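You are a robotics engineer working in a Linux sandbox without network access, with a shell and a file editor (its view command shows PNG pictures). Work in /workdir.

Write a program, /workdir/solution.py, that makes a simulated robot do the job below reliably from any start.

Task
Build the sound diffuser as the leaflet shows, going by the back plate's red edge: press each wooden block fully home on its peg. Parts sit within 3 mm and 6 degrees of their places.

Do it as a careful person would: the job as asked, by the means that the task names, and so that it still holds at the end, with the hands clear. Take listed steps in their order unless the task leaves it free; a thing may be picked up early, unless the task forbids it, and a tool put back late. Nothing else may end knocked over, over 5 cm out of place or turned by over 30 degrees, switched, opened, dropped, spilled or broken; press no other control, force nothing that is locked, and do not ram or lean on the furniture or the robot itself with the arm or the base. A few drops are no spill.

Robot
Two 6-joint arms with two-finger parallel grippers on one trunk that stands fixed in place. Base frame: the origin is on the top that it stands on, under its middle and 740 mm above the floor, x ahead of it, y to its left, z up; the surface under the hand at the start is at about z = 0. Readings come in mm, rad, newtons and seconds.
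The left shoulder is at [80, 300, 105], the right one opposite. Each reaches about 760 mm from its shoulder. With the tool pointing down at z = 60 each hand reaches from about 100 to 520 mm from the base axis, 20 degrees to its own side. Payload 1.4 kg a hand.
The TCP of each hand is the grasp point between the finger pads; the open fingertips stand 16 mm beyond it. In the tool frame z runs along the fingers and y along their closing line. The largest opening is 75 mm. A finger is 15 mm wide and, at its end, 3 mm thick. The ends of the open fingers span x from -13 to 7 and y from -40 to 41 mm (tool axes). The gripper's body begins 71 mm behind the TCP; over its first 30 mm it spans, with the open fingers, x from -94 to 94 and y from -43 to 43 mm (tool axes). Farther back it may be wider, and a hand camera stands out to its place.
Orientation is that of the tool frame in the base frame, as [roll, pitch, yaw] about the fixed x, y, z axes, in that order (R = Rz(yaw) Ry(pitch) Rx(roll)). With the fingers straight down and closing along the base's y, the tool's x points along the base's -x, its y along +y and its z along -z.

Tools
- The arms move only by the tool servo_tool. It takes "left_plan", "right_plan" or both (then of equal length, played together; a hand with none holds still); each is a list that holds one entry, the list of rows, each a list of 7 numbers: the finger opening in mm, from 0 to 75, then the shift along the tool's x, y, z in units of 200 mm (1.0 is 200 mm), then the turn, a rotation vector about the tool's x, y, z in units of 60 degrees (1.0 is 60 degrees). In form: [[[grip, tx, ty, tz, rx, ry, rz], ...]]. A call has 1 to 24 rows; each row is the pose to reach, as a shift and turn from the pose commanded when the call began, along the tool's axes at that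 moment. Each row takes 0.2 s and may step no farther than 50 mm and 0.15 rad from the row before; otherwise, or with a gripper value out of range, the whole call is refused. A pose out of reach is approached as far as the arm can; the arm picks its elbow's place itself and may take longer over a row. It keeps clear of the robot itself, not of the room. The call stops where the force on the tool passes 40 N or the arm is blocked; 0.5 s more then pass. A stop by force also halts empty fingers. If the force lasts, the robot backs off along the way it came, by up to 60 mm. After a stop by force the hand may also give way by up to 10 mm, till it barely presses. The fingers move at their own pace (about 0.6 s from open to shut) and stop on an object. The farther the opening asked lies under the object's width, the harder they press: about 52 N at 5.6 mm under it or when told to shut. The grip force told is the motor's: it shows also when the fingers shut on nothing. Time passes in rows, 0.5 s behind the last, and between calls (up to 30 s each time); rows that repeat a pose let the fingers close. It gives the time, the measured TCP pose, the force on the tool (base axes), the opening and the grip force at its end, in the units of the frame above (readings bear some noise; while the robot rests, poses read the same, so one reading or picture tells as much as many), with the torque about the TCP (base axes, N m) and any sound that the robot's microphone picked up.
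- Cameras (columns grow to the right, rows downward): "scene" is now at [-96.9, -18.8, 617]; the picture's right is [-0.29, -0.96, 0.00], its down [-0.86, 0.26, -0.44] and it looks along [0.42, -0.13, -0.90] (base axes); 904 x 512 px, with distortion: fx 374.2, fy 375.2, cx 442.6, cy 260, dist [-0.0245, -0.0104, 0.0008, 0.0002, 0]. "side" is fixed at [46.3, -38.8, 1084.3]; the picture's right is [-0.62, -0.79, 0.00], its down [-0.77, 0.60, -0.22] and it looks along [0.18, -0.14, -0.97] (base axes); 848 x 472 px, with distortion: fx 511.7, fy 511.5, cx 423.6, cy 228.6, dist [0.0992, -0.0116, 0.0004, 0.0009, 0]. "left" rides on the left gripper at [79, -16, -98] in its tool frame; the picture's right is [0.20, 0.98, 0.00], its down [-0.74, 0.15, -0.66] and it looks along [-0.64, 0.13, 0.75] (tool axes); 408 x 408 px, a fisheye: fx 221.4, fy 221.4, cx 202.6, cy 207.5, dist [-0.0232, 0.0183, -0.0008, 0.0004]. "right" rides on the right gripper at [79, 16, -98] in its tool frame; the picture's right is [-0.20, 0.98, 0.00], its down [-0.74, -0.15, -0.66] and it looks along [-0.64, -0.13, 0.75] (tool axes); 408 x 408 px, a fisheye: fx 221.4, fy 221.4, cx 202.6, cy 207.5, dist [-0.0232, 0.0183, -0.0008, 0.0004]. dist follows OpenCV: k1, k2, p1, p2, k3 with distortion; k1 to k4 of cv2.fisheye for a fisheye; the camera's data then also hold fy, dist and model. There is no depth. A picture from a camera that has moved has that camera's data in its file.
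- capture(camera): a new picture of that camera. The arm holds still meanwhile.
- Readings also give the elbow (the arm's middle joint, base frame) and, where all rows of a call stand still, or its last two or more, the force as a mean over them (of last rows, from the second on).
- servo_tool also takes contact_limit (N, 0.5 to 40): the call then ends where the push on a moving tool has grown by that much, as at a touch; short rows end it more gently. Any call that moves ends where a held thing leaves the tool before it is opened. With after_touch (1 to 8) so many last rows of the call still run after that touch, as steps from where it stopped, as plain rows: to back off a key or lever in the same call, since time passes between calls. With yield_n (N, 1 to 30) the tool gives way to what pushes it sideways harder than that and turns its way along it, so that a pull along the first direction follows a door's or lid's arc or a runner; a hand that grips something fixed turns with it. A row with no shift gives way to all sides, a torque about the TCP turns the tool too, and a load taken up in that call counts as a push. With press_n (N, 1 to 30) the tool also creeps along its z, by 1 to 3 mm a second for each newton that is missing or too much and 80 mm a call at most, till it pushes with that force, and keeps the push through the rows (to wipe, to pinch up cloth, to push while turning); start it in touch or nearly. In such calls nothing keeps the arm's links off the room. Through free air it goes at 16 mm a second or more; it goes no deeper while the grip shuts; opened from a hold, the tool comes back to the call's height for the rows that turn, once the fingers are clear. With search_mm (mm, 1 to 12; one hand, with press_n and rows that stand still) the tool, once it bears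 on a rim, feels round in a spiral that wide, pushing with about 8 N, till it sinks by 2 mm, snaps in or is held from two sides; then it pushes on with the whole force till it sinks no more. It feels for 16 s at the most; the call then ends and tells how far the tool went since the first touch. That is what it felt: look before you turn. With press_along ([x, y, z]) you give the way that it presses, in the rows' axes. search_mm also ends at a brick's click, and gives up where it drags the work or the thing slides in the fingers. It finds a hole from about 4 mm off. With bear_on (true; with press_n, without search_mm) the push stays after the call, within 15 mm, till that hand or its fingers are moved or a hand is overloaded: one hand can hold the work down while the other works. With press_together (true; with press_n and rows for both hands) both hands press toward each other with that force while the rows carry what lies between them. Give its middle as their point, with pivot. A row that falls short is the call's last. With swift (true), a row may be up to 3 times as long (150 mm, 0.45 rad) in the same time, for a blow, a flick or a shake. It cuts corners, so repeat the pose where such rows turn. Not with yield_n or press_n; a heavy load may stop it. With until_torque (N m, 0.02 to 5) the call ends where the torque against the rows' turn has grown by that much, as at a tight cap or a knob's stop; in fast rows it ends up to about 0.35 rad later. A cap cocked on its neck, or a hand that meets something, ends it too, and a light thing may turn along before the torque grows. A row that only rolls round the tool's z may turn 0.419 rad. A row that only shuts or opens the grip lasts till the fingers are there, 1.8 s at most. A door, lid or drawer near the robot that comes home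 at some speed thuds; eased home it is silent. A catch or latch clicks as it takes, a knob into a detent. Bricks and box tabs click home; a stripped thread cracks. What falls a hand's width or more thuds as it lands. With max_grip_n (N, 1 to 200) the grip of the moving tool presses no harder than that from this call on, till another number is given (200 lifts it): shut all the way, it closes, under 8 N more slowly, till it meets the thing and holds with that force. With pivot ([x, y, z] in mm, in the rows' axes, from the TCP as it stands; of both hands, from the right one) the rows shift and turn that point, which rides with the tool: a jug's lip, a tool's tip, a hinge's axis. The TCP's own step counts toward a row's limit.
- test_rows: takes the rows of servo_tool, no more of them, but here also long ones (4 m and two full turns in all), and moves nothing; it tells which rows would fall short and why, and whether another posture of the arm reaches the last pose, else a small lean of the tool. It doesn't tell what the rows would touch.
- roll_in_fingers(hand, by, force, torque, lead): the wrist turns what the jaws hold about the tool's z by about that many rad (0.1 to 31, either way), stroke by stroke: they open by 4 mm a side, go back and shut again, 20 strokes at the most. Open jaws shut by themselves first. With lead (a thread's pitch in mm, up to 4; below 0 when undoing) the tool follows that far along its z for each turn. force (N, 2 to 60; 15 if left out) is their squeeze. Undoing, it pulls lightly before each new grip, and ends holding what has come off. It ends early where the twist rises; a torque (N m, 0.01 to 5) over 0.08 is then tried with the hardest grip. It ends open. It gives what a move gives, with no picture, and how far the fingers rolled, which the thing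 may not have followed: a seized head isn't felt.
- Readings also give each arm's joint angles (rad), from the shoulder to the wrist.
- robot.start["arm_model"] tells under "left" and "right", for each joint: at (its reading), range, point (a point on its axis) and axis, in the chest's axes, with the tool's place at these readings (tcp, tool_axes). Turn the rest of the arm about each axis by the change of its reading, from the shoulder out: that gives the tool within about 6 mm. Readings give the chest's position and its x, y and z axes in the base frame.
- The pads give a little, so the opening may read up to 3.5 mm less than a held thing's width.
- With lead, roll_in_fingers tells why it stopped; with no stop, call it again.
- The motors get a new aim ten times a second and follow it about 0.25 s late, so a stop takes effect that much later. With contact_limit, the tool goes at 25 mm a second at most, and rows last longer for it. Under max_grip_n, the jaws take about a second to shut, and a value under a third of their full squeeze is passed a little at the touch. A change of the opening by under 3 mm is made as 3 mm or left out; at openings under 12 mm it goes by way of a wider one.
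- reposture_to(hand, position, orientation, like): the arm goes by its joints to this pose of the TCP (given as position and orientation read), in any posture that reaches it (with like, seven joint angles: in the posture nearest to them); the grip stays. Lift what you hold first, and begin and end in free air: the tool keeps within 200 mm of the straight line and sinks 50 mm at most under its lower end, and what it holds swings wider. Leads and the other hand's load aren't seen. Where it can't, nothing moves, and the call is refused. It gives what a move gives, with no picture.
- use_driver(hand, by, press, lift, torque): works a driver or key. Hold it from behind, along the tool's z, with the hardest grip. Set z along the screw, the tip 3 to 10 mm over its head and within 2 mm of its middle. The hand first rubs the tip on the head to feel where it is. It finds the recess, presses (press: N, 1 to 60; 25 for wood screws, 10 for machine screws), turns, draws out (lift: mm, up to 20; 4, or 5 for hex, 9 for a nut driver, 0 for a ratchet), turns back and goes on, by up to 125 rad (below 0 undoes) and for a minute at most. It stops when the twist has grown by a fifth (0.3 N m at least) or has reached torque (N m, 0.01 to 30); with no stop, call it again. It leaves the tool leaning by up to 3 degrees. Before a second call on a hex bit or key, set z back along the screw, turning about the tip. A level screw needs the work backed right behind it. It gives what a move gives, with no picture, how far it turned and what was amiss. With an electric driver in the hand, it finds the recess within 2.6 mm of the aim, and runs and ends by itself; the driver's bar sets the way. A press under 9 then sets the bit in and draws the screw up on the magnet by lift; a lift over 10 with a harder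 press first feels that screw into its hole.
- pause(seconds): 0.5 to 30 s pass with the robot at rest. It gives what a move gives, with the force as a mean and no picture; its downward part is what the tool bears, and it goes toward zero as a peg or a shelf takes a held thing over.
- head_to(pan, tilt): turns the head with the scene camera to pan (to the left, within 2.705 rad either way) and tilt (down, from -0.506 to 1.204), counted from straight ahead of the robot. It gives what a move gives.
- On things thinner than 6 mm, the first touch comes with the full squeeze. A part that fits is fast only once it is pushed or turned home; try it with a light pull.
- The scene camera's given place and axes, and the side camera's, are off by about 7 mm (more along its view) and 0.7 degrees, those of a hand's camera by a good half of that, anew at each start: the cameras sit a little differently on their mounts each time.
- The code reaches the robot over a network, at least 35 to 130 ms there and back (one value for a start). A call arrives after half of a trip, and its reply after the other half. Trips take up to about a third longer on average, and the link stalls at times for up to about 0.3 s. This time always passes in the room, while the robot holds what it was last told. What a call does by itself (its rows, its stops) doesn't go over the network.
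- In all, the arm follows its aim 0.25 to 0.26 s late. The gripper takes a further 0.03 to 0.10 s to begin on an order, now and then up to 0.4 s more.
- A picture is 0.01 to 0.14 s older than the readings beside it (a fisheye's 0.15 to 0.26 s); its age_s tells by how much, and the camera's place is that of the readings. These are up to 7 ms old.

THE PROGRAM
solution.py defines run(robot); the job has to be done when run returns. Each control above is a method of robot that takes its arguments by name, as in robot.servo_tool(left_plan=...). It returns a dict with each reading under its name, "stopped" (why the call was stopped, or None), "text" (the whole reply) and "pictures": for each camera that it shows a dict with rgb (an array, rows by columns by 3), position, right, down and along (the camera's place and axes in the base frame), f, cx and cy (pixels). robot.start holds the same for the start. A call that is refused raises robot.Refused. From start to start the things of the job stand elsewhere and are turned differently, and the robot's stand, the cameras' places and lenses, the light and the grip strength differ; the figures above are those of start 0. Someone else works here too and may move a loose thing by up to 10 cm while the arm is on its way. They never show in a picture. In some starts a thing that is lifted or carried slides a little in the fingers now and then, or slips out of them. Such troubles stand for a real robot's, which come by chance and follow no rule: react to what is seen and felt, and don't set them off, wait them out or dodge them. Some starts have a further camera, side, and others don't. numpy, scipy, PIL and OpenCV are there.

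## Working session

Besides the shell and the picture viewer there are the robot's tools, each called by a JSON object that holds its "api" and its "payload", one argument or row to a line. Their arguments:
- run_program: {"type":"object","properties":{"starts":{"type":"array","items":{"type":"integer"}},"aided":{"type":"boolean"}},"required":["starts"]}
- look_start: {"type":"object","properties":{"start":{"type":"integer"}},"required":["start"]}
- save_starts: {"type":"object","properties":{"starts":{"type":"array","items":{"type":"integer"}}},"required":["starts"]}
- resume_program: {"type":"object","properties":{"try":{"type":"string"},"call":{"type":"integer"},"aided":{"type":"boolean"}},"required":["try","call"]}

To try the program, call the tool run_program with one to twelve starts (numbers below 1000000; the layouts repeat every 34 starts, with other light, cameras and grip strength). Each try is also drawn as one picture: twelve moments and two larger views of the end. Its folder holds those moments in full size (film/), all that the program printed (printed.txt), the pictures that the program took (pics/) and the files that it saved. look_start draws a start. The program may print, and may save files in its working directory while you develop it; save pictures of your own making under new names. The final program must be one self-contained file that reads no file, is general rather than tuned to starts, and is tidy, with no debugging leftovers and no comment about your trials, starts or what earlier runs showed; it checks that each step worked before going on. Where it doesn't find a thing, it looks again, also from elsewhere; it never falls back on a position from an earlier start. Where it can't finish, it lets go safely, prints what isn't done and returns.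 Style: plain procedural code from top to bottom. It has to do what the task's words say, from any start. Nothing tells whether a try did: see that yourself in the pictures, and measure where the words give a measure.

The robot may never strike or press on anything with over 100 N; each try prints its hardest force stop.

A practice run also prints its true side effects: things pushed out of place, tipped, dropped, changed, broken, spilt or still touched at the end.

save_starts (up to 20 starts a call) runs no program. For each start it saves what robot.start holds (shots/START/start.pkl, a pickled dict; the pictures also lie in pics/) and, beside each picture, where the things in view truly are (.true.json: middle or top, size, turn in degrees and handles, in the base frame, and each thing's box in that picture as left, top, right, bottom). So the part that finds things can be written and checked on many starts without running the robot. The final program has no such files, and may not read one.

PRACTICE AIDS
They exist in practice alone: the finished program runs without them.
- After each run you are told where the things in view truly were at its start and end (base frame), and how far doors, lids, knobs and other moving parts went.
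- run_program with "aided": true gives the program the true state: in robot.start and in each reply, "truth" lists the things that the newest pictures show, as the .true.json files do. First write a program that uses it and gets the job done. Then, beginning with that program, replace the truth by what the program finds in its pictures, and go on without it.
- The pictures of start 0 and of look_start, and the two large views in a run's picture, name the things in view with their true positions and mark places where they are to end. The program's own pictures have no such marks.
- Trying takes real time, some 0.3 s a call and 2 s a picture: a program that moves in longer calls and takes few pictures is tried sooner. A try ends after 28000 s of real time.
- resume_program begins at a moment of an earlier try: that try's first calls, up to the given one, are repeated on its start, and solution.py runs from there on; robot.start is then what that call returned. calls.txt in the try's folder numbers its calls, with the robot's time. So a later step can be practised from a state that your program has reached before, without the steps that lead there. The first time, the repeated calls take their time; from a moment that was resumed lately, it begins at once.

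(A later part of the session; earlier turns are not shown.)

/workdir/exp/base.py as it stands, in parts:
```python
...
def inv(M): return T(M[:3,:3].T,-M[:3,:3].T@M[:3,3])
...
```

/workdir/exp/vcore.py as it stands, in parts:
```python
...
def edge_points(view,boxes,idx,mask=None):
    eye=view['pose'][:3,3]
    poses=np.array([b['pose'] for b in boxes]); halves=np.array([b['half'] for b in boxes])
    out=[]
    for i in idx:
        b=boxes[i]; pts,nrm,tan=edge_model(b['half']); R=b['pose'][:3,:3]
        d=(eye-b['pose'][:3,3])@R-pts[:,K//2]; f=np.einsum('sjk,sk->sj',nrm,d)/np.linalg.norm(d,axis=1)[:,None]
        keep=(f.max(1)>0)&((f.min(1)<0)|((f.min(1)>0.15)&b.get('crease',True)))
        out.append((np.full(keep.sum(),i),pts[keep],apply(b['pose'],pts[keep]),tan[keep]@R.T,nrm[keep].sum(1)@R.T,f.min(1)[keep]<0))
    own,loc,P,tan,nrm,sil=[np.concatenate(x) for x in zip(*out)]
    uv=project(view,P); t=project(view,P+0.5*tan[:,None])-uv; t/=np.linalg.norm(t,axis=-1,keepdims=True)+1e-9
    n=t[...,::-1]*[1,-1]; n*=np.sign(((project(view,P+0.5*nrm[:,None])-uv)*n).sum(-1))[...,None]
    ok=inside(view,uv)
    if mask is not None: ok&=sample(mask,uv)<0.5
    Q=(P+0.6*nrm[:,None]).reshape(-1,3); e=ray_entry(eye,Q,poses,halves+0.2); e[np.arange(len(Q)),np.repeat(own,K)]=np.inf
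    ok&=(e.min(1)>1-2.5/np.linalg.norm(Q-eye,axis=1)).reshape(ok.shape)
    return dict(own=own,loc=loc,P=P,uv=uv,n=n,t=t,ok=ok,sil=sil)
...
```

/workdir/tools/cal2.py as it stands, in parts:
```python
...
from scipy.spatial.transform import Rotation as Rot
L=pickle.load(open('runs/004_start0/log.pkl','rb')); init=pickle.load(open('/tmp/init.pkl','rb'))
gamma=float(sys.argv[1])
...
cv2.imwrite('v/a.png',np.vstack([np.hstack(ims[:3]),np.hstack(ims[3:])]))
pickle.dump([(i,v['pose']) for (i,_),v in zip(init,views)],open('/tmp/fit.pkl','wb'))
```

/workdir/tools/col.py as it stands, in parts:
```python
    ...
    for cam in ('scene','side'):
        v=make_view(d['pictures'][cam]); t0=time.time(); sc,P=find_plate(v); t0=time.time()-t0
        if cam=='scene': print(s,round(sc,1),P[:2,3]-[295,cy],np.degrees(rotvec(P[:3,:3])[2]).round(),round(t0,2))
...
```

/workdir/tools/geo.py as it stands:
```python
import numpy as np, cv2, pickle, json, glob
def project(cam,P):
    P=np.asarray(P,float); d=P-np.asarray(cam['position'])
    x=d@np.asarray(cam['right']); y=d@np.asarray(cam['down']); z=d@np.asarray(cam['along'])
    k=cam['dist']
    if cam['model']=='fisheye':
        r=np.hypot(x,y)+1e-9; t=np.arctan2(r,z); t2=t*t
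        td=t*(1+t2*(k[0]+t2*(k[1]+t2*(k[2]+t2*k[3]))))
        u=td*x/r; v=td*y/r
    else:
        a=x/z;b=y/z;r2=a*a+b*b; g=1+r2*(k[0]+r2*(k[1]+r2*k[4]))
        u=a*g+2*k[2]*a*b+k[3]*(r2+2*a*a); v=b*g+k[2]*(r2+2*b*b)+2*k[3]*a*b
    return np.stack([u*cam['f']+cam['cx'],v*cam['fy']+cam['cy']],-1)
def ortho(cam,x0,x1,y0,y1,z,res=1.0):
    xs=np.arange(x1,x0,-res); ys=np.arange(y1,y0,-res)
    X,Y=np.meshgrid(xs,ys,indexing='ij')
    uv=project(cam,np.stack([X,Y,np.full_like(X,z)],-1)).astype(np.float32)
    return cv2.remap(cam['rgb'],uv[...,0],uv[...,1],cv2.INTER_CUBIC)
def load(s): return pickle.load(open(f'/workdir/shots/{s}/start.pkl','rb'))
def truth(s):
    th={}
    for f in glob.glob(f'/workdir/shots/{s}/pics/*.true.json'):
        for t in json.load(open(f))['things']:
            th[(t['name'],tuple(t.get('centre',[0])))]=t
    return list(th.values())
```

View /workdir/v/a.png

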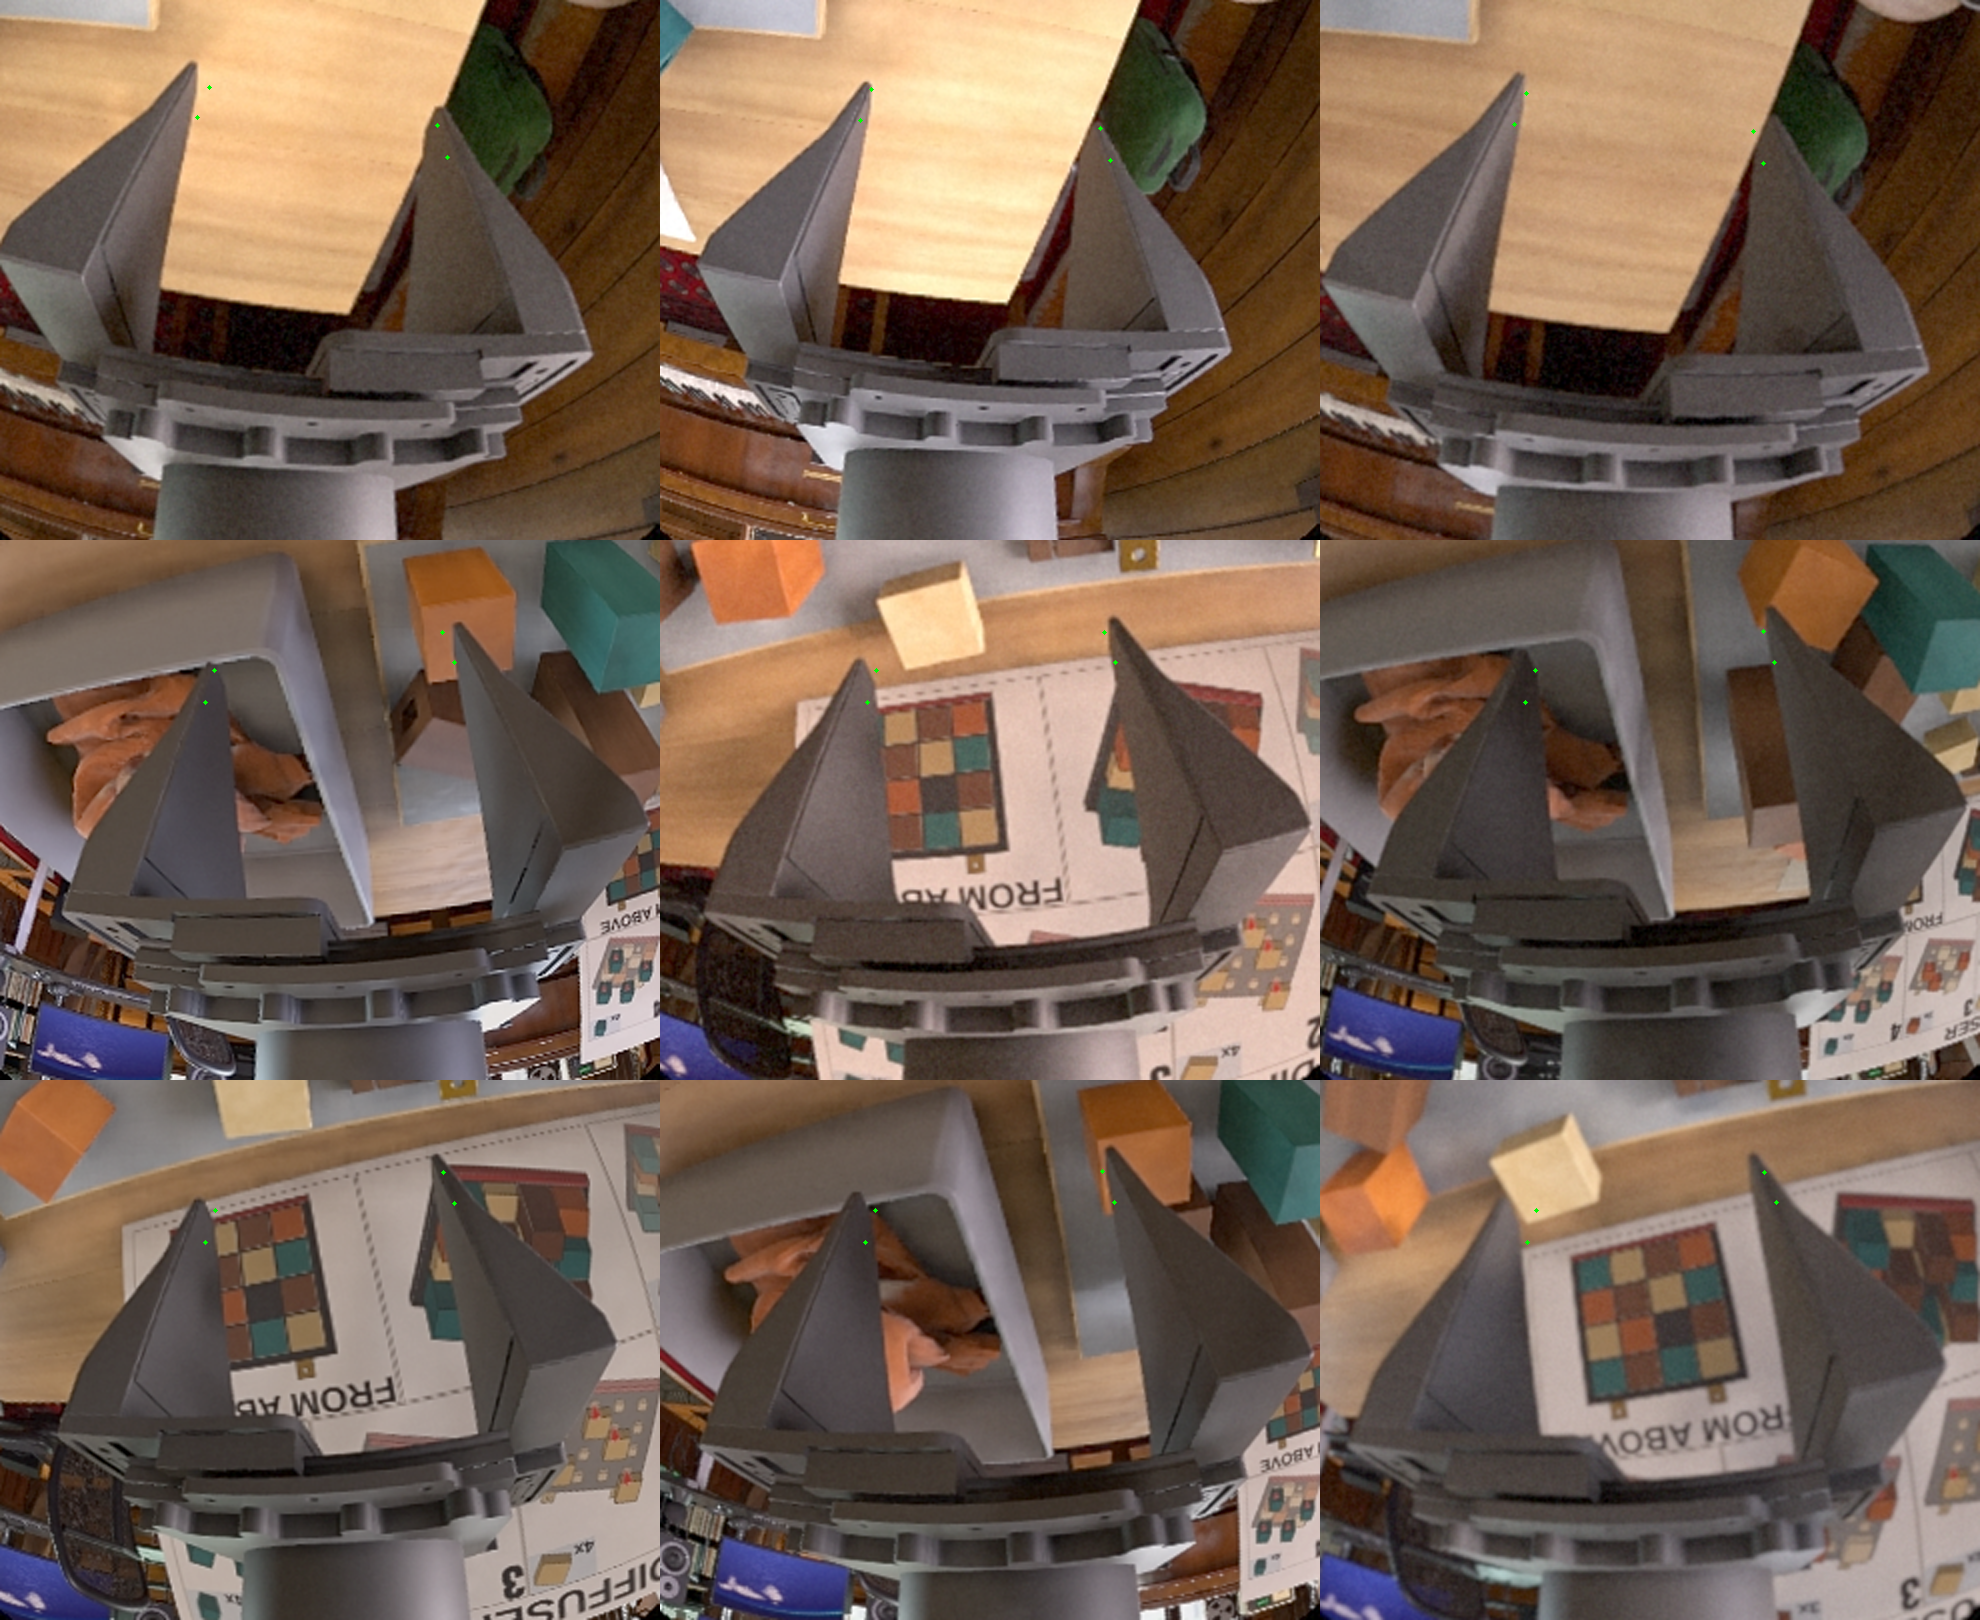

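```bash
cd /workdir; cat > /tmp/p.py <<'E'
import pickle,numpy as np
np.set_printoptions(suppress=True,precision=3,linewidth=200)
out=pickle.load(open('/tmp/col.pkl','rb')); D={}
for s,cam,S,_ in out:
    w=np.median(np.log(S[('board',True)]+4),0)
    for (k,top),x in S.items():
        l=np.log(x[:40]+4)-w; D.setdefault(k,[]).append(np.c_[l[:,0]-l[:,1],l[:,1]-l[:,2],l.mean(1)])
for k,x in D.items():
    x=np.concatenate(x); m=np.median(x,0); ok=(np.abs(x-m)[:,:2]<[0.25,0.6 if k=='orange' else 0.3]).all(1)
    for _ in range(4):
        m=x[ok].mean(0); C=np.cov(x[ok].T); d=np.einsum('ni,ij,nj->n',x-m,np.linalg.inv(C),x-m); ok=d<14
    y=x[ok]; A=np.c_[y[:,2]-m[2]]; kb=np.linalg.lstsq(A,y[:,1]-m[1],rcond=None)[0]; rb=y[:,1]-m[1]-A@kb
    A2=np.c_[y[:,1]-m[1],y[:,2]-m[2]]; ka=np.linalg.lstsq(A2,y[:,0]-m[0],rcond=None)[0]; ra=y[:,0]-m[0]-A2@ka
    print(k,ok.mean().round(2),'mean',m,'sd',y.std(0),'b~L',kb,rb.std().round(3),'a~b,L',ka,ra.std().round(3))
E
python3 /tmp/p.py
```

```text
peg 0.94 mean [0.209 0.403 0.253] sd [0.029 0.045 0.139] b~L [-0.214] 0.034 a~b,L [ 0.489 -0.028] 0.014
plate 1.0 mean [ 0.091  0.084 -0.801] sd [0.015 0.023 0.107] b~L [-0.103] 0.02 a~b,L [ 0.27  -0.007] 0.014
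red 0.98 mean [ 1.01   0.08  -0.375] sd [0.074 0.022 0.101] b~L [-0.113] 0.019 a~b,L [ 2.018 -0.158] 0.05
board 0.88 mean [-0.002  0.004  0.029] sd [0.026 0.033 0.296] b~L [-0.059] 0.028 a~b,L [ 0.533 -0.006] 0.019
orange 0.82 mean [ 0.66   0.723 -0.473] sd [0.066 0.149 0.427] b~L [-0.191] 0.124 a~b,L [ 0.199 -0.039] 0.051
brown 0.86 mean [ 0.442  0.355 -0.605] sd [0.062 0.1   0.408] b~L [-0.146] 0.08 a~b,L [0.538 0.005] 0.033
beige 0.89 mean [0.189 0.391 0.095] sd [0.032 0.057 0.384] b~L [-0.086] 0.046 a~b,L [ 0.2   -0.041] 0.02
teal 0.85 mean [-0.691  0.029 -0.464] sd [0.1   0.054 0.38 ] b~L [-0.091] 0.041 a~b,L [ 0.335 -0.073] 0.09
table 0.89 mean [ 0.355  0.462 -0.271] sd [0.023 0.048 0.203] b~L [-0.103] 0.043 a~b,L [ 0.263 -0.016] 0.018
```

```bash
cd /workdir; cat > src/10_head.py <<'E'
"""Build the sound diffuser: press fifteen wooden blocks onto the pegs of the back plate.

Units are mm and rad. Poses are 4x4 matrices in the base frame. A block's own z runs from its
socket to its top. All things are modelled as boxes, whose edges are fitted to the pictures.
"""
import functools

import cv2
import numpy as np
from scipy.spatial.transform import Rotation

# ---------------------------------------------------------------- the kit

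# The leaflet's steps in their order, and its view from above (red edge at the bottom).
STEPS = ("beige", "orange", "teal", "brown")
DESIGN = (("beige", "teal", "brown", "teal"),
          ("brown", None, "orange", "beige"),
          ("teal", "beige", "brown", "orange"),
          ("orange", "brown", "beige", "teal"))
LENGTH = {"beige": 25.0, "orange": 50.0, "teal": 75.0, "brown": 100.0}
SIDE = 41.6
PITCH = 45.0
CELLS = [(r, c) for r in range(4) for c in range(4) if DESIGN[r][c]]
PEG_XY = {(r, c): np.array([1.5 - r, 1.5 - c]) * PITCH for r, c in CELLS}
PEG_HALF, PLATE_HALF, STRIP = 7.7, 98.7, 8.0
BOARD_HALF = (135.0, 370.0)
BOARD_TOP, PLATE_TOP, PEG_TOP = 12.0, 30.7, 40.9

# Colours as seen beside the grey board: mean and spread of redness, yellowness and lightness.
MATERIALS = {
    "beige": ((0.057, 0.41, 0.10), (0.030, 0.065, 0.50)),
    "orange": ((0.410, 0.67, -0.45), (0.065, 0.140, 0.50)),
    "teal": ((-0.680, -0.03, -0.45), (0.150, 0.080, 0.55)),
    "brown": ((0.318, 0.28, -0.70), (0.048, 0.090, 0.50)),
    "red": ((0.950, 0.04, -0.45), (0.140, 0.080, 0.45)),
    "board": ((0.000, 0.00, 0.00), (0.030, 0.060, 0.45)),
    "plate": ((0.050, -0.01, -0.85), (0.040, 0.070, 0.40)),
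    "table": ((0.193, 0.43, -0.25), (0.026, 0.060, 0.45)),
}
MATERIAL_INDEX = {name: i for i, name in enumerate(MATERIALS)}

EX, EY, EZ = np.eye(3)
DEG = np.pi / 180


# ---------------------------------------------------------------- geometry

def rot(vector):
    return cv2.Rodrigues(np.asarray(vector, float))[0]


def rotvec(matrix):
    return Rotation.from_matrix(matrix).as_rotvec()


def frame(rotation, position):
    pose = np.eye(4)
    pose[:3, :3] = rotation
    pose[:3, 3] = position
    return pose


def shift(vector):
    return frame(np.eye(3), vector)


def inv(pose):
    return frame(pose[:3, :3].T, -pose[:3, :3].T @ pose[:3, 3])


def apply(pose, points):
    return points @ pose[:3, :3].T + pose[:3, 3]


def nudge(pose, step):
    """Shift a pose and turn it about its own origin, both along the base axes."""
    return frame(rot(step[3:]) @ pose[:3, :3], pose[:3, 3] + step[:3])


def offset(to, origin):
    """The step that nudges one pose onto another."""
    return np.r_[to[:3, 3] - origin[:3, 3], rotvec(to[:3, :3] @ origin[:3, :3].T)]


def spread(shifts, degrees, axes=np.eye(3)):
    """Covariance of a pose from its standard deviations along the given axes."""
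    both = np.kron(np.eye(2), axes)
    return both @ np.diag(np.r_[np.ones(3) * shifts, np.ones(3) * degrees * DEG] ** 2) @ both.T


def make_box(kind, pose, half, cov=None):
    return {"kind": kind, "pose": pose, "half": np.array(half, float), "cov": cov}


def make_block(kind, pose, cov=None):
    return make_box(kind, pose, (SIDE / 2, SIDE / 2, LENGTH[kind] / 2 - 0.15), cov)


def span_box(kind, origin, low, high):
    low, high = np.array(low, float), np.array(high, float)
    return make_box(kind, origin @ shift((low + high) / 2), (high - low) / 2)


def corners(box):
    signs = np.array([(x, y, z) for x in (-1, 1) for y in (-1, 1) for z in (-1, 1)])
    return apply(box["pose"], signs * box["half"])


def stack(boxes):
    return np.array([b["pose"] for b in boxes]), np.array([b["half"] for b in boxes])


def ray_entry(eye, points, boxes):
    """Where the ray from the eye to each point enters each box, as a fraction of the way."""
    poses, halves = stack(boxes)
    origin = np.einsum("nij,ni->jn", poses[:, :3, :3], eye - poses[:, :3, 3])
    near, far = 0.0, np.inf
    for axis in range(3):
        way = (points - eye) @ poses[:, :3, axis].T + 1e-9
        middle, reach = -origin[axis] / way, (halves[:, axis] + 0.2) / np.abs(way)
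        near, far = np.maximum(near, middle - reach), np.minimum(far, middle + reach)
    return np.where(near < far, near, np.inf)


def box_distance(points, box):
    """Signed distance of points from a box."""
    excess = np.abs((points - box["pose"][:3, 3]) @ box["pose"][:3, :3]) - box["half"]
    x, y, z = excess[..., 0], excess[..., 1], excess[..., 2]
    outside = np.sqrt(np.maximum(x, 0) ** 2 + np.maximum(y, 0) ** 2 + np.maximum(z, 0) ** 2)
    return outside + np.minimum(np.maximum(np.maximum(x, y), z), 0)


E
cat > src/20_kin.py <<'E'
# ---------------------------------------------------------------- the arms

HANDS = ("right", "left")
ARM_BASE = {"left": np.array([60.0, 300.0, 0.0]), "right": np.array([60.0, -300.0, 0.0])}
SHOULDER_OUT, SHOULDER_UP = 20.0, 105.1
UPPER_ARM, FOREARM, FOREARM_BEND, WRIST_LINK = 264.0, 252.25, 0.2402, 74.1
WRIST_IN_TOOL = np.array([-44.2, 0.0, -166.3])
JOINT_RANGE = np.array([[-2.3, 2.3], [-1.536, 2.059], [0.035, 3.054],
                        [-1.536, 1.536], [-1.536, 1.536], [-2.059, 2.059]])


def arm_chain(hand, joints):
    """Tool pose, and shoulder, elbow, wrist pitch joint and wrist centre, for rows of joint angles."""
    q = np.asarray(joints, float)[..., None]
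    out = np.cos(q[..., 0, :]) * EX + np.sin(q[..., 0, :]) * EY
    across = np.cos(q[..., 0, :]) * EY - np.sin(q[..., 0, :]) * EX
    bend = q[..., 1, :] + q[..., 2, :]
    upper, fore, link = (np.sin(a) * out + np.cos(a) * EZ
                         for a in (q[..., 1, :], bend - FOREARM_BEND, bend + q[..., 3, :]))
    shoulder = ARM_BASE[hand] + SHOULDER_OUT * out + SHOULDER_UP * EZ
    elbow = shoulder + UPPER_ARM * upper
    pitch = elbow + FOREARM * fore
    wrist = pitch + WRIST_LINK * link
    cos, sin = np.cos(q[..., 4, :]), np.sin(q[..., 4, :])
    x, y, z = np.cross(across, link), cos * across - sin * link, cos * link + sin * across
    cos, sin = np.cos(q[..., 5, :]), np.sin(q[..., 5, :])
    tool = np.zeros(q.shape[:-2] + (4, 4))
    tool[..., 3, 3] = 1
    tool[..., :3, :3] = np.stack([cos * x + sin * y, cos * y - sin * x, z], -1)
    tool[..., :3, 3] = wrist - tool[..., :3, :3] @ WRIST_IN_TOOL
    return tool, (shoulder, elbow, pitch, wrist)


def fk(hand, joints):
    return arm_chain(hand, joints)[0]


def ik(hand, tool):
    """Joint angles for tool poses; a pose out of reach gets an elbow angle out of range."""
    x, y, z = (tool[..., :3, i] for i in range(3))
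    wrist = tool[..., :3, 3] + tool[..., :3, :3] @ WRIST_IN_TOOL - ARM_BASE[hand]
    swing = np.arctan2(wrist[..., 1], wrist[..., 0])
    cos, sin = np.cos(swing), np.sin(swing)
    link = np.arctan2(z[..., 0] * cos + z[..., 1] * sin, z[..., 2]) % (2 * np.pi)
    yaw = np.arcsin(np.clip(z[..., 1] * cos - z[..., 0] * sin, -1, 1))
    level = np.stack([np.cos(link) * cos, np.cos(link) * sin, -np.sin(link)], -1)
    roll = np.arctan2(-(y * level).sum(-1), (x * level).sum(-1))
    out = np.hypot(wrist[..., 0], wrist[..., 1]) - WRIST_LINK * np.sin(link) - SHOULDER_OUT
    up = wrist[..., 2] - WRIST_LINK * np.cos(link) - SHOULDER_UP
    stretch = (out ** 2 + up ** 2 - UPPER_ARM ** 2 - FOREARM ** 2) / (2 * UPPER_ARM * FOREARM)
    fold = np.arccos(np.clip(stretch, -1, 1))
    lean = np.arctan2(out, up) - np.arctan2(FOREARM * np.sin(fold), UPPER_ARM + FOREARM * np.cos(fold))
    elbow = np.where(np.abs(stretch) < 1, fold + FOREARM_BEND, -9.0)
    return np.stack([swing, lean, elbow, link - lean - elbow, yaw, roll], -1)


def joint_room(joints):
    """How far the joints are from the nearest end of their ranges."""
    return np.minimum(joints - JOINT_RANGE[:, 0], JOINT_RANGE[:, 1] - joints).min(-1)


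def jacobian(hand, joints, local=np.eye(4)):
    """Step of a frame that rides on the tool per unit of each joint angle."""
    poses = fk(hand, joints + np.vstack([np.zeros(6), np.eye(6) * 1e-4])) @ local
    turns = rotvec(poses[1:, :3, :3] @ poses[0, :3, :3].T)
    return np.hstack([poses[1:, :3, 3] - poses[0, :3, 3], turns]).T / 1e-4


def tool_axes(heading, lean):
    """Fingers down, leaning by an angle toward the heading, with the camera behind them."""
    return rot(heading * EZ) @ rot(-lean * EY) @ np.diag([-1.0, 1.0, -1.0])


E
cat > src/30_see.py <<'E'
# ---------------------------------------------------------------- pictures

def make_view(picture):
    u, _, v = np.linalg.svd(np.array([picture["right"], picture["down"], picture["along"]], float).T)
    rgb = np.asarray(picture["rgb"]).astype(np.float32)
    view = {"pose": frame(u @ v, picture["position"]), "cov": None,
            "rgb": cv2.GaussianBlur(rgb, (0, 0), 0.6),
            "focal": np.array([picture["f"], picture.get("fy", picture["f"])]),
            "centre": np.array([picture["cx"], picture["cy"]]),
            "dist": np.r_[picture.get("dist", []), np.zeros(5)],
            "fisheye": picture.get("model") == "fisheye"}
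    usable = np.zeros(rgb.shape[:2], np.uint8)
    usable[4:-4, 4:-4] = 1
    if view["fisheye"]:
        rows, columns = np.indices(usable.shape)
        usable[np.hypot(columns - picture["cx"], rows - picture["cy"]) > 1.02 * picture["f"]] = 0
    view["usable"] = usable
    return view


def project(view, points):
    local = (points - view["pose"][:3, 3]) @ view["pose"][:3, :3]
    x, y, z, k = local[..., 0], local[..., 1], local[..., 2], view["dist"]
    if view["fisheye"]:
        radius = np.hypot(x, y) + 1e-9
        angle = np.arctan2(radius, z)
        s = np.minimum(angle * angle, 2.0)
        gain = angle * (1 + s * (k[0] + s * (k[1] + s * (k[2] + s * k[3])))) / radius
        u, v = gain * x, gain * y
    else:
        x, y = x / np.maximum(z, 1.0), y / np.maximum(z, 1.0)
        s = np.minimum(x * x + y * y, 2.5)
        gain = 1 + s * (k[0] + s * (k[1] + s * k[4]))
        u = x * gain + 2 * k[2] * x * y + k[3] * (s + 2 * x * x)
        v = y * gain + k[2] * (s + 2 * y * y) + 2 * k[3] * x * y
    return np.stack([u, v], -1) * view["focal"] + view["centre"]


def interpolate(image, pixels):
    flat = pixels.reshape(-1, 2).astype(np.float32)
    grid = np.concatenate([flat, np.zeros((1024 - len(flat) % 1024, 2), np.float32)]).reshape(-1, 1024, 2)
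    values = cv2.remap(image, grid, None, cv2.INTER_LINEAR, borderMode=cv2.BORDER_REPLICATE)
    return values.reshape((-1,) + image.shape[2:])[:len(flat)].reshape(pixels.shape[:-1] + image.shape[2:])


def nearest(image, pixels, *channel):
    columns = np.clip(pixels[..., 0] + 0.5, 0, image.shape[1] - 1).astype(int)
    rows = np.clip(pixels[..., 1] + 0.5, 0, image.shape[0] - 1).astype(int)
    return image[(rows, columns) + channel]


def blot(view, points, margin):
    """Mark the part of a picture that the hull of some points covers as unusable."""
    pairs = np.array(np.triu_indices(len(points), 1))
    parts = np.linspace(0, 1, 5)[:, None, None]
    pixels = project(view, points[pairs[0]] * parts + points[pairs[1]] * (1 - parts))
    hull = cv2.convexHull(np.clip(pixels, -3000, 3000).reshape(-1, 2).round().astype(np.int32))
    cv2.fillConvexPoly(view["usable"], hull, 0)
    cv2.polylines(view["usable"], [hull], True, 0, 2 * margin + 1)


def in_sight(view, points, boxes):
    """Which points lie in the usable picture with no box before them."""
    seen = nearest(view["usable"], project(view, points)) > 0
    if boxes:
        eye = view["pose"][:3, 3]
        seen &= ray_entry(eye, points, boxes).min(1) > 1 - 1.5 / np.linalg.norm(points - eye, axis=1)
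    return seen


def board_colour(view, plate, boxes):
    """Colour of the grey board in a picture, or None if too little of it shows."""
    x, y = np.meshgrid(np.arange(-120, 121, 12.0), np.r_[-355:-120:12.0, 125:356:12.0])
    points = apply(plate, np.c_[x.ravel(), y.ravel(), np.full(x.size, BOARD_TOP + 1)])
    colours = np.log(nearest(view["rgb"], project(view, points[in_sight(view, points, boxes)])) + 4)
    colours = colours[np.ptp(colours, axis=1) < 0.35]
    if len(colours) < 60:
        return None
    light = colours.mean(1, keepdims=True)
    return np.exp(np.median(colours - light, 0) + np.median(light))


def read_colours(view, white):
    """Give each pixel its probability of showing each material."""
    rgb = cv2.GaussianBlur(view["rgb"], (0, 0), 0.6) + 4
    logs = np.log(rgb / white.astype(np.float32))
    light = logs.mean(-1)
    yellow = logs[..., 1] - logs[..., 2]
    features = (logs[..., 0] - logs[..., 1] - 0.35 * yellow, yellow + 0.12 * light, light)
    grain = (1.2 / rgb[..., 1]) ** 2
    odds = []
    for means, sigmas in MATERIALS.values():
        variances = [grain + s * s for s in sigmas]
        distance = sum((f - m) ** 2 / v for f, m, v in zip(features, means, variances))
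        odds.append((1 + distance / 6) ** -4.5 / np.sqrt(variances[0] * variances[1] * variances[2]))
    odds = np.stack(odds, -1)
    view["material"] = odds / (odds.sum(-1, keepdims=True) + 0.15)
    view["white"] = white


# ---------------------------------------------------------------- fitting boxes to pictures

EDGE_SAMPLES = 8
ALONG_EDGE = np.exp(-0.5 * (np.subtract.outer(np.arange(EDGE_SAMPLES), np.arange(EDGE_SAMPLES)) / 1.5) ** 2)


@functools.lru_cache(maxsize=None)
def edge_model(half):
    """Pieces of a box's edges: sample points, normals of the two faces, direction."""
    points, normals, directions = [], [], []
    for a in range(3):
        b, c, axes = (a + 1) % 3, (a + 2) % 3, np.eye(3)
        pieces = int(np.ceil(half[a] / 26))
        steps = np.linspace(-1, 1, pieces * EDGE_SAMPLES) * (half[a] - min(2.5, 0.3 * half[a]))
        for first in (axes[b], -axes[b]):
            for second in (axes[c], -axes[c]):
                for row in steps.reshape(pieces, EDGE_SAMPLES):
                    points.append(row[:, None] * axes[a] + half[b] * first + half[c] * second)
                    normals.append((first, second))
                    directions.append(axes[a])
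    return np.array(points), np.array(normals), np.array(directions)


def visible_edges(view, boxes, others):
    """The edges of the boxes as a view should show them; the other boxes only hide things."""
    eye, parts = view["pose"][:3, 3], []
    for i, box in enumerate(boxes):
        points, normals, directions = edge_model(tuple(box["half"]))
        axes = box["pose"][:3, :3]
        to_eye = (eye - box["pose"][:3, 3]) @ axes - points[:, EDGE_SAMPLES // 2]
        facing = np.einsum("sjk,sk->sj", normals, to_eye) / np.linalg.norm(to_eye, axis=1)[:, None]
        outline = facing.min(1) < 0
        keep = (facing.max(1) > 0) & (outline | ((facing.min(1) > 0.15) & (box["half"][0] > 10)))
        if box["kind"] not in LENGTH:
            keep &= normals[:, :, 2].max(1) > 0
            outline = keep
        parts.append((np.full(keep.sum(), i), apply(box["pose"], points[keep]), directions[keep] @ axes.T,
                      normals[keep].sum(1) @ axes.T, outline[keep]))
    owner, points, direction, outward, outline = (np.concatenate(p) for p in zip(*parts))
    pixels = project(view, points)
    seen = nearest(view["usable"], pixels) > 0
    shown = seen.sum(1) > 1
    owner, points, direction, outward, outline, pixels, seen = (
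        a[shown] for a in (owner, points, direction, outward, outline, pixels, seen))
    along = project(view, points + 0.5 * direction[:, None]) - pixels
    normal = along[..., ::-1] * (1, -1) / (np.linalg.norm(along, axis=-1, keepdims=True) + 1e-9)
    side = ((project(view, points + 0.5 * outward[:, None]) - pixels) * normal).sum(-1, keepdims=True)
    kinds = np.array([MATERIAL_INDEX.get(b["kind"], -1) for b in boxes + others])
    outline = np.repeat(outline[:, None], EDGE_SAMPLES, 1)
    for grow in (0.8, -0.8):
        probes = (points + grow * outward[:, None]).reshape(-1, 3)
        entry = ray_entry(eye, probes, boxes + others)
        entry[np.arange(len(probes)), np.repeat(owner, EDGE_SAMPLES)] = np.inf
        first = entry.min(1).reshape(seen.shape)
        seen = seen & (first > 1 - 2.5 / np.linalg.norm(points - eye, axis=-1))
        if grow > 0:
            behind = kinds[entry.argmin(1)].reshape(seen.shape)
            outline = outline & ~(np.isfinite(first) & (behind == kinds[owner][:, None]))
    spacing = np.linalg.norm(pixels[:, -1] - pixels[:, 0], axis=-1) / (EDGE_SAMPLES - 1)
    return {"owner": owner, "points": points, "pixels": pixels, "normal": normal * np.where(side < 0, -1, 1),
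            "outline": outline, "seen": seen, "material": kinds[owner],
            "share": seen * np.minimum(spacing / 4, 1)[:, None]}


def find_edges(view, edges, reach):
    """How many pixels off each expected edge the real one lies, and how well it shows."""
    steps = np.arange(-reach - 2.5, reach + 2.6, 0.5)
    normal = edges["normal"][:, :, None]
    pixels = edges["pixels"][:, :, None] + normal * steps[:, None]
    blend = ALONG_EDGE * edges["seen"][:, None, :]
    blend = blend / (blend.sum(-1, keepdims=True) + 1e-6)
    sideways = normal[..., ::-1] * (0.8, -0.8)
    colours = (interpolate(view["rgb"], pixels + sideways) + interpolate(view["rgb"], pixels - sideways)) / 2
    colours = (blend @ colours.reshape(len(blend), EDGE_SAMPLES, 3 * len(steps))).reshape(colours.shape)
    slope = np.linalg.norm(colours[:, :, 2:] - colours[:, :, :-2], axis=-1)
    before, here, after = slope[..., 2:-4], slope[..., 3:-3], slope[..., 4:-2]
    contrast = here / (colours[:, :, 4:-4].mean(-1) + 0.3 * view["white"].mean())
    own = blend @ nearest(view["material"], pixels, edges["material"][:, None, None])
    inner, outer = own[..., :-8], own[..., 8:]
    likely = (0.08 + inner) * np.where(edges["outline"][..., None], 1.15 - outer, 0.3 + 0.7 * outer)
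    score = np.sqrt(contrast) * likely * np.exp(-0.5 * (steps[4:-4] / reach) ** 2) * (here >= before) * (here >= after)
    best = score.argmax(-1)[..., None]
    before, here, after, contrast, likely, score = (
        np.take_along_axis(a, best, -1)[..., 0] for a in (before, here, after, contrast, likely, score))
    fraction = np.clip(0.5 * (before - after) / np.minimum(before - 2 * here + after, -1e-9), -0.5, 0.5)
    quality = np.clip((contrast - 0.025) / 0.1, 0, 1) * np.minimum(0.15 + 1.7 * likely, 1) * (score > 0)
    return steps[4:-4][best[..., 0]] + 0.5 * fraction, quality * edges["seen"]


def fit(views, boxes, others, reaches):
    """Move those views and boxes that have a covariance till the boxes' edges match the pictures.

    Each box gets "shown", how much of its edges is in view, and "support", the part that was found.
    Returns the new covariances of what was moved, views first.
    """
    movers = [m for m in views + boxes if m["cov"] is not None]
    column = {id(m): 6 * i for i, m in enumerate(movers)}
    guesses = [m["pose"] for m in movers]
    prior = np.zeros((6 * len(movers), 6 * len(movers)))
    for i, mover in enumerate(movers):
        prior[6 * i:6 * i + 6, 6 * i:6 * i + 6] = np.linalg.inv(mover["cov"])
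    for reach in reaches:
        parts = []
        for view in views:
            edges = visible_edges(view, boxes, others)
            gap, quality = find_edges(view, edges, reach)
            seen = edges["seen"]
            points, normal = edges["points"][seen], edges["normal"][seen]
            owner = edges["owner"][np.nonzero(seen)[0]]
            pull = ((project(view, points + 0.1 * np.eye(3)[:, None]) - edges["pixels"][seen]) * normal).sum(-1).T / 0.1
            slopes = np.zeros((len(points), len(prior)))
            for mover, rows, sign in [(view, owner >= 0, -1)] + [(b, owner == i, 1) for i, b in enumerate(boxes)]:
                if id(mover) in column and rows.any():
                    lever = np.cross(points[rows] - mover["pose"][:3, 3], pull[rows])
                    slopes[rows, column[id(mover)]:column[id(mover)] + 6] = sign * np.hstack([pull[rows], lever])
            parts.append((slopes, gap[seen], quality[seen], edges["share"][seen], owner))
        slopes, gap, quality, share, owner = (np.concatenate(p) for p in zip(*parts))
        drift = np.concatenate([offset(g, m["pose"]) for g, m in zip(guesses, movers)] + [[]])
        step, scale = np.zeros(len(prior)), max(0.45, reach / 4)
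        for width in (3 * scale, 1.5 * scale, scale, scale):
            weight = quality * share / (1 + ((gap - slopes @ step) / width) ** 2) ** 2 / scale ** 2
            information = slopes.T @ (slopes * weight[:, None]) + prior
            step = np.linalg.solve(information, slopes.T @ (weight * gap) + prior @ drift)
        for i, mover in enumerate(movers):
            mover["pose"] = nudge(mover["pose"], step[6 * i:6 * i + 6])
    found = np.minimum(2 * quality, 1) * np.exp(-0.5 * ((gap - slopes @ step) / 0.7) ** 2)
    for i, box in enumerate(boxes):
        box["shown"] = share[owner == i].sum()
        box["support"] = (share * found)[owner == i].sum() / (box["shown"] + 1e-6)
    covariance = np.linalg.inv(information)
    return [covariance[6 * i:6 * i + 6, 6 * i:6 * i + 6] for i in range(len(movers))]


def aim_view(view, boxes, others, reach):
    """Turn a view coarsely, so that the boxes' outlines enclose their colours."""
    edges = visible_edges(view, boxes, others)
    use = edges["seen"] & edges["outline"]
    if use.sum() < 20:
        return
    pick = np.linspace(0, use.sum() - 1, min(use.sum(), 350)).astype(int)
    points, normal, share = (edges[k][use][pick] for k in ("points", "normal", "share"))
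    material = edges["material"][np.nonzero(use)[0]][pick]
    values, vectors = np.linalg.eigh(view["cov"])
    origin, random = view["pose"], np.random.default_rng(0)
    best = np.zeros(6)
    for width, band in ((1.0, reach), (0.45, 0.6 * reach), (0.2, 2.5), (0.1, 2.0)):
        tries = best + np.vstack([np.zeros(6), width * random.standard_normal((250, 6))])
        steps = (tries * np.sqrt(values)) @ vectors.T
        turns = Rotation.from_rotvec(steps[:, 3:]).as_matrix()
        pixels = project(view, (points - origin[:3, 3] - steps[:, None, :3]) @ turns + origin[:3, 3])
        inner = nearest(view["material"], pixels - band * normal, material)
        outer = nearest(view["material"], pixels + band * normal, material)
        best = tries[((inner * (1.2 - outer)) @ share / share.sum() - 0.004 * (tries ** 2).sum(1)).argmax()]
    view["pose"] = nudge(origin, vectors @ (best * np.sqrt(values)))


def plate_boxes(plate, cells):
    """The back plate, its red edge and the pegs in the given cells."""
    edge = STRIP - PLATE_HALF
    boxes = [span_box("plate", plate, (edge, -PLATE_HALF, BOARD_TOP), (PLATE_HALF, PLATE_HALF, PLATE_TOP)),
             span_box("red", plate, (-PLATE_HALF, -PLATE_HALF, BOARD_TOP), (edge, PLATE_HALF, PLATE_TOP))]
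    for cell in cells:
        peg = plate @ shift(np.r_[PEG_XY[cell], (PLATE_TOP + PEG_TOP) / 2])
        boxes.append(make_box("beige", peg, (PEG_HALF, PEG_HALF, (PEG_TOP - PLATE_TOP) / 2)))
    return boxes


def find_plate(view):
    """Rough pose of the back plate, by its pegs and its red edge; None if it isn't in the picture."""
    xs, ys = np.arange(-50, 750, 2.0), np.arange(-800, 800, 2.0)
    x, y = np.meshgrid(xs, ys, indexing="ij")
    pixels = project(view, np.stack([x, y, np.full_like(x, (PLATE_TOP + PEG_TOP) / 2)], -1))
    above = np.log(interpolate(view["rgb"], pixels) + 8)
    light = cv2.GaussianBlur(above[..., :2].mean(-1), (0, 0), 1.2)
    ring = cv2.circle(np.zeros((23, 23), np.uint8), (11, 11), 10, 1, 1)
    pegs = cv2.GaussianBlur(np.clip(light - cv2.dilate(light, ring), 0, 0.6) * nearest(view["usable"], pixels), (0, 0), 1)
    red = cv2.GaussianBlur(np.clip(above[..., 0] - above[..., 1] - 0.6, 0, 0.5), (0, 0), 1.5)
    marks = ((pegs, np.array(list(PEG_XY.values()))), (red, np.array([(-100, y) for y in (-75, -25, 25, 75)])))
    best, plate, rim = 3.0, None, 70
    for heading in np.arange(0, 360, 3) * DEG:
        axes = rot(heading * EZ)
        score = sum(image[rim + i:i - rim, rim + j:j - rim]
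                    for image, points in marks for i, j in np.round(points @ axes[:2, :2].T / 2).astype(int))
        if score.max() > best:
            i, j = np.unravel_index(score.argmax(), score.shape)
            best, plate = score.max(), frame(axes, (xs[i + rim], ys[j + rim], 0))
    return plate


E
cat > tools/dev.py <<'E'
import sys,glob,pickle,json,os,time
sys.path.insert(0,'/workdir/tools')
import numpy as np
np.set_printoptions(suppress=True,linewidth=200,precision=2)
for _f in sorted(glob.glob('/workdir/src/[0-9]*.py')): exec(compile(open(_f).read(),_f,'exec'))
from geo import load, truth
STARTS=[s for s in sorted(int(x) for x in os.listdir('/workdir/shots')) if os.path.exists(f'/workdir/shots/{s}/start.pkl')]
def plate_y(s): return {11:-60,22:-110,27:-110}.get(s%34,-160)
def tpose(t):
    R=rot([0,0,np.radians(t['yaw'])])
    if t['tilt']>45: R=R@rot([0,np.pi/2,0])
    return frame(R,t['centre'])
def tblocks(tr): return [make_block(t['name'].split()[0],tpose(t)) for t in tr if 'block' in t['name']]
def rpose(r,h): return frame(Rotation.from_euler('xyz',r[h+'_orientation']).as_matrix(),r[h+'_position'])
PAL=np.array([(120,220,240),(0,120,255),(160,160,0),(40,60,130),(0,0,255),(255,170,170),(70,70,70),(0,160,0)],float)
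def labels(v): return np.clip(v['material']@PAL*(0.5+0.5*v['usable'][...,None]),0,255).astype(np.uint8)
def draw(v,boxes,others=[],k=2,col=(0,255,0),im=None,gain=1.0):
    if im is None: im=cv2.resize(np.clip(gain*v['rgb'][...,::-1]*(0.6+0.4*v['usable'][...,None]),0,255).astype(np.uint8),None,fx=k,fy=k,interpolation=cv2.INTER_CUBIC)
    if boxes:
        e=visible_edges(v,boxes,others)
        for p in e['pixels'][e['seen']]: cv2.circle(im,(int((p[0]+.5)*k*16-8),int((p[1]+.5)*k*16-8)),8,col,-1,cv2.LINE_AA,4)
    return im
def grid(ims,cols,path='/workdir/v/a.png'):
    h=max(i.shape[0] for i in ims); w=max(i.shape[1] for i in ims); M=np.zeros((h*((len(ims)+cols-1)//cols),w*cols,3),np.uint8)
    for k,i in enumerate(ims): M[k//cols*h:k//cols*h+i.shape[0],k%cols*w:k%cols*w+i.shape[1]]=i
    cv2.imwrite(path,M)
E
cat > /tmp/t.py <<'E'
exec(open('/workdir/tools/dev.py').read())
L=pickle.load(open('runs/004_start0/log.pkl','rb')); ref=dict(pickle.load(open('/tmp/fit.pkl','rb')))
plate=shift([295,-160,0]); ims=[]
for i in ref:
    t0=time.time()
    v=make_view(L[i]['pictures']['right']); 
    cv2.fillPoly(v['usable'],[np.array([[0,330],[70,290],[140,183],[155,183],[165,300],[262,300],[258,165],[275,165],[370,265],[408,330],[408,408],[0,408]])],0)
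    B=tblocks(L[0]['truth'])
    for b in B: b['cov']=spread((1.5,1.5,.5),(.3,.3,1.5))
    board=span_box('board',plate,(-135,-370,0),(135,370,12)); board['cov']=spread((2,2,.5),.3)
    B=B+plate_boxes(plate,CELLS)+[board]
    w=board_colour(v,plate,B); w0=w if w is not None else w0; read_colours(v,w0); t1=time.time()
    v['cov']=spread(7,2.5); g=v['pose']; aim_view(v,B,[],6); a=offset(v['pose'],ref[i]); t2=time.time()
    cov=fit([v],B,[],(5,3,2,1.5)); d=offset(v['pose'],ref[i]); u=np.r_[1,1,1,[1/DEG]*3]
    print(i,w,'aim',a*u,'fit',d*u,'sd',np.sqrt(np.diag(cov[0]))*u,'board',offset(board['pose'],plate)[:2],round(board['support'],2),np.round([t1-t0,t2-t1,time.time()-t2],2))
    ims+=[draw(v,B,k=1.2),cv2.resize(labels(v),None,fx=1.2,fy=1.2)]
grid(ims[:4]+ims[10:18]+ims[26:30],4)
E
python3 /tmp/t.py
```

```text
5 [95.39 94.79 98.17] aim [ 3.79  4.76  3.6  -0.7   0.95 -0.72] fit [ 0.3  -0.34  0.67  0.01  0.13  0.02] sd [0.38 0.31 0.34 0.06 0.09 0.06] board [-0.98  0.92] 0.96 [0.04 0.04 0.07]
8 [115.08 114.28 117.78] aim [ 9.05 -1.78  4.83  0.7   2.34 -0.11] fit [-0.44  0.09 -0.06 -0.02 -0.11 -0.03] sd [0.34 0.3  0.15 0.08 0.09 0.04] board [-0.4   0.18] 0.88 [0.03 0.03 0.05]
11 [ 98.58  97.54 100.33] aim [ 1.04  0.94  0.6  -0.08  0.42  0.05] fit [-0.31  0.07 -0.03 -0.03 -0.08 -0.03] sd [0.24 0.23 0.12 0.06 0.07 0.03] board [-0.67 -0.  ] 0.77 [0.03 0.03 0.05]
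14 [106.72 106.69 110.83] aim [ 3.84  1.96  1.62 -0.13  0.83 -0.72] fit [-0.17  0.26  0.05 -0.07 -0.03 -0.05] sd [0.12 0.18 0.14 0.05 0.06 0.04] board [-0.84 -0.  ] 0.87 [0.03 0.04 0.05]
17 [97.5  96.98 99.4 ] aim [ 0.13 -1.49  1.86  0.13  0.26  0.28] fit [-0.16 -0.4  -0.09  0.08 -0.08  0.06] sd [0.2  0.26 0.28 0.08 0.1  0.07] board [-0.54 -0.01] 0.92 [0.03 0.03 0.04]
20 [ 99.91  98.91 101.26] aim [-0.05  0.57 -0.53 -0.17  0.02  0.18] fit [ 0.07 -0.1   0.04  0.02  0.02  0.06] sd [0.1  0.16 0.17 0.04 0.05 0.04] board [-1.21 -0.  ] 0.92 [0.03 0.03 0.05]
23 [106.87 105.49 107.59] aim [ 1.47  2.7  -0.28 -0.79  0.61 -0.2 ] fit [-0.12 -0.19 -0.19  0.05 -0.08 -0.03] sd [0.15 0.19 0.22 0.05 0.06 0.04] board [-0.08 -0.74] 0.84 [0.03 0.03 0.05]
26 [ 99.55 100.64 106.27] aim [ 1.62  0.8   2.04 -0.31  0.45 -0.  ] fit [-0.42 -0.16 -0.05  0.06 -0.11 -0.07] sd [0.25 0.2  0.13 0.06 0.07 0.03] board [0.04 0.28] 0.87 [0.02 0.03 0.05]
29 [107.96 109.52 115.8 ] aim [-1.14 -1.44  0.64  0.36 -0.22 -0.33] fit [-0.18 -0.24 -0.04  0.06 -0.03 -0.07] sd [0.18 0.12 0.15 0.05 0.05 0.04] board [-0.16  0.68] 0.81 [0.03 0.04 0.05]
32 [100.65 101.74 106.98] aim [-1.35  0.51  0.73 -0.21 -0.44  0.1 ] fit [-0.12 -0.14 -0.04  0.06 -0.04  0.  ] sd [0.19 0.16 0.16 0.05 0.06 0.04] board [-0.83 -0.48] 0.98 [0.02 0.03 0.05]
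35 [96.16 94.52 95.38] aim [ 3.95  3.59  1.21 -0.52  1.01  0.11] fit [-0.61 -0.05 -0.05  0.   -0.15  0.06] sd [0.3  0.22 0.14 0.06 0.08 0.03] board [0.52 0.64] 0.88 [0.03 0.03 0.05]
38 [100.71 100.66 104.3 ] aim [ 2.81 -0.16  2.11  0.11  0.86  0.13] fit [-0.23 -0.23 -0.    0.07 -0.05 -0.03] sd [0.27 0.26 0.13 0.07 0.08 0.03] board [-0.67 -0.55] 0.91 [0.03 0.03 0.05]
41 [ 99.04  98.19 100.81] aim [-0.59  1.33 -0.1  -0.29 -0.2   0.12] fit [-0.41  0.29 -0.3  -0.1  -0.12 -0.  ] sd [0.26 0.23 0.15 0.07 0.08 0.03] board [-1.06  0.07] 0.82 [0.02 0.03 0.05]
44 [110.75 110.5  115.47] aim [ 1.59 -1.3  -0.22  0.2   0.15  0.28] fit [ 0.08  0.17  0.32 -0.02  0.07 -0.05] sd [0.3  0.35 0.33 0.08 0.11 0.07] board [-0.79 -0.  ] 0.93 [0.02 0.03 0.04]
47 [103.83 103.17 106.18] aim [ 5.86  2.2   3.29 -0.2   1.94 -0.05] fit [-0.09 -0.01  0.08  0.01 -0.01 -0.03] sd [0.21 0.21 0.1  0.06 0.07 0.03] board [-0.78 -0.17] 0.91 [0.02 0.03 0.05]
```

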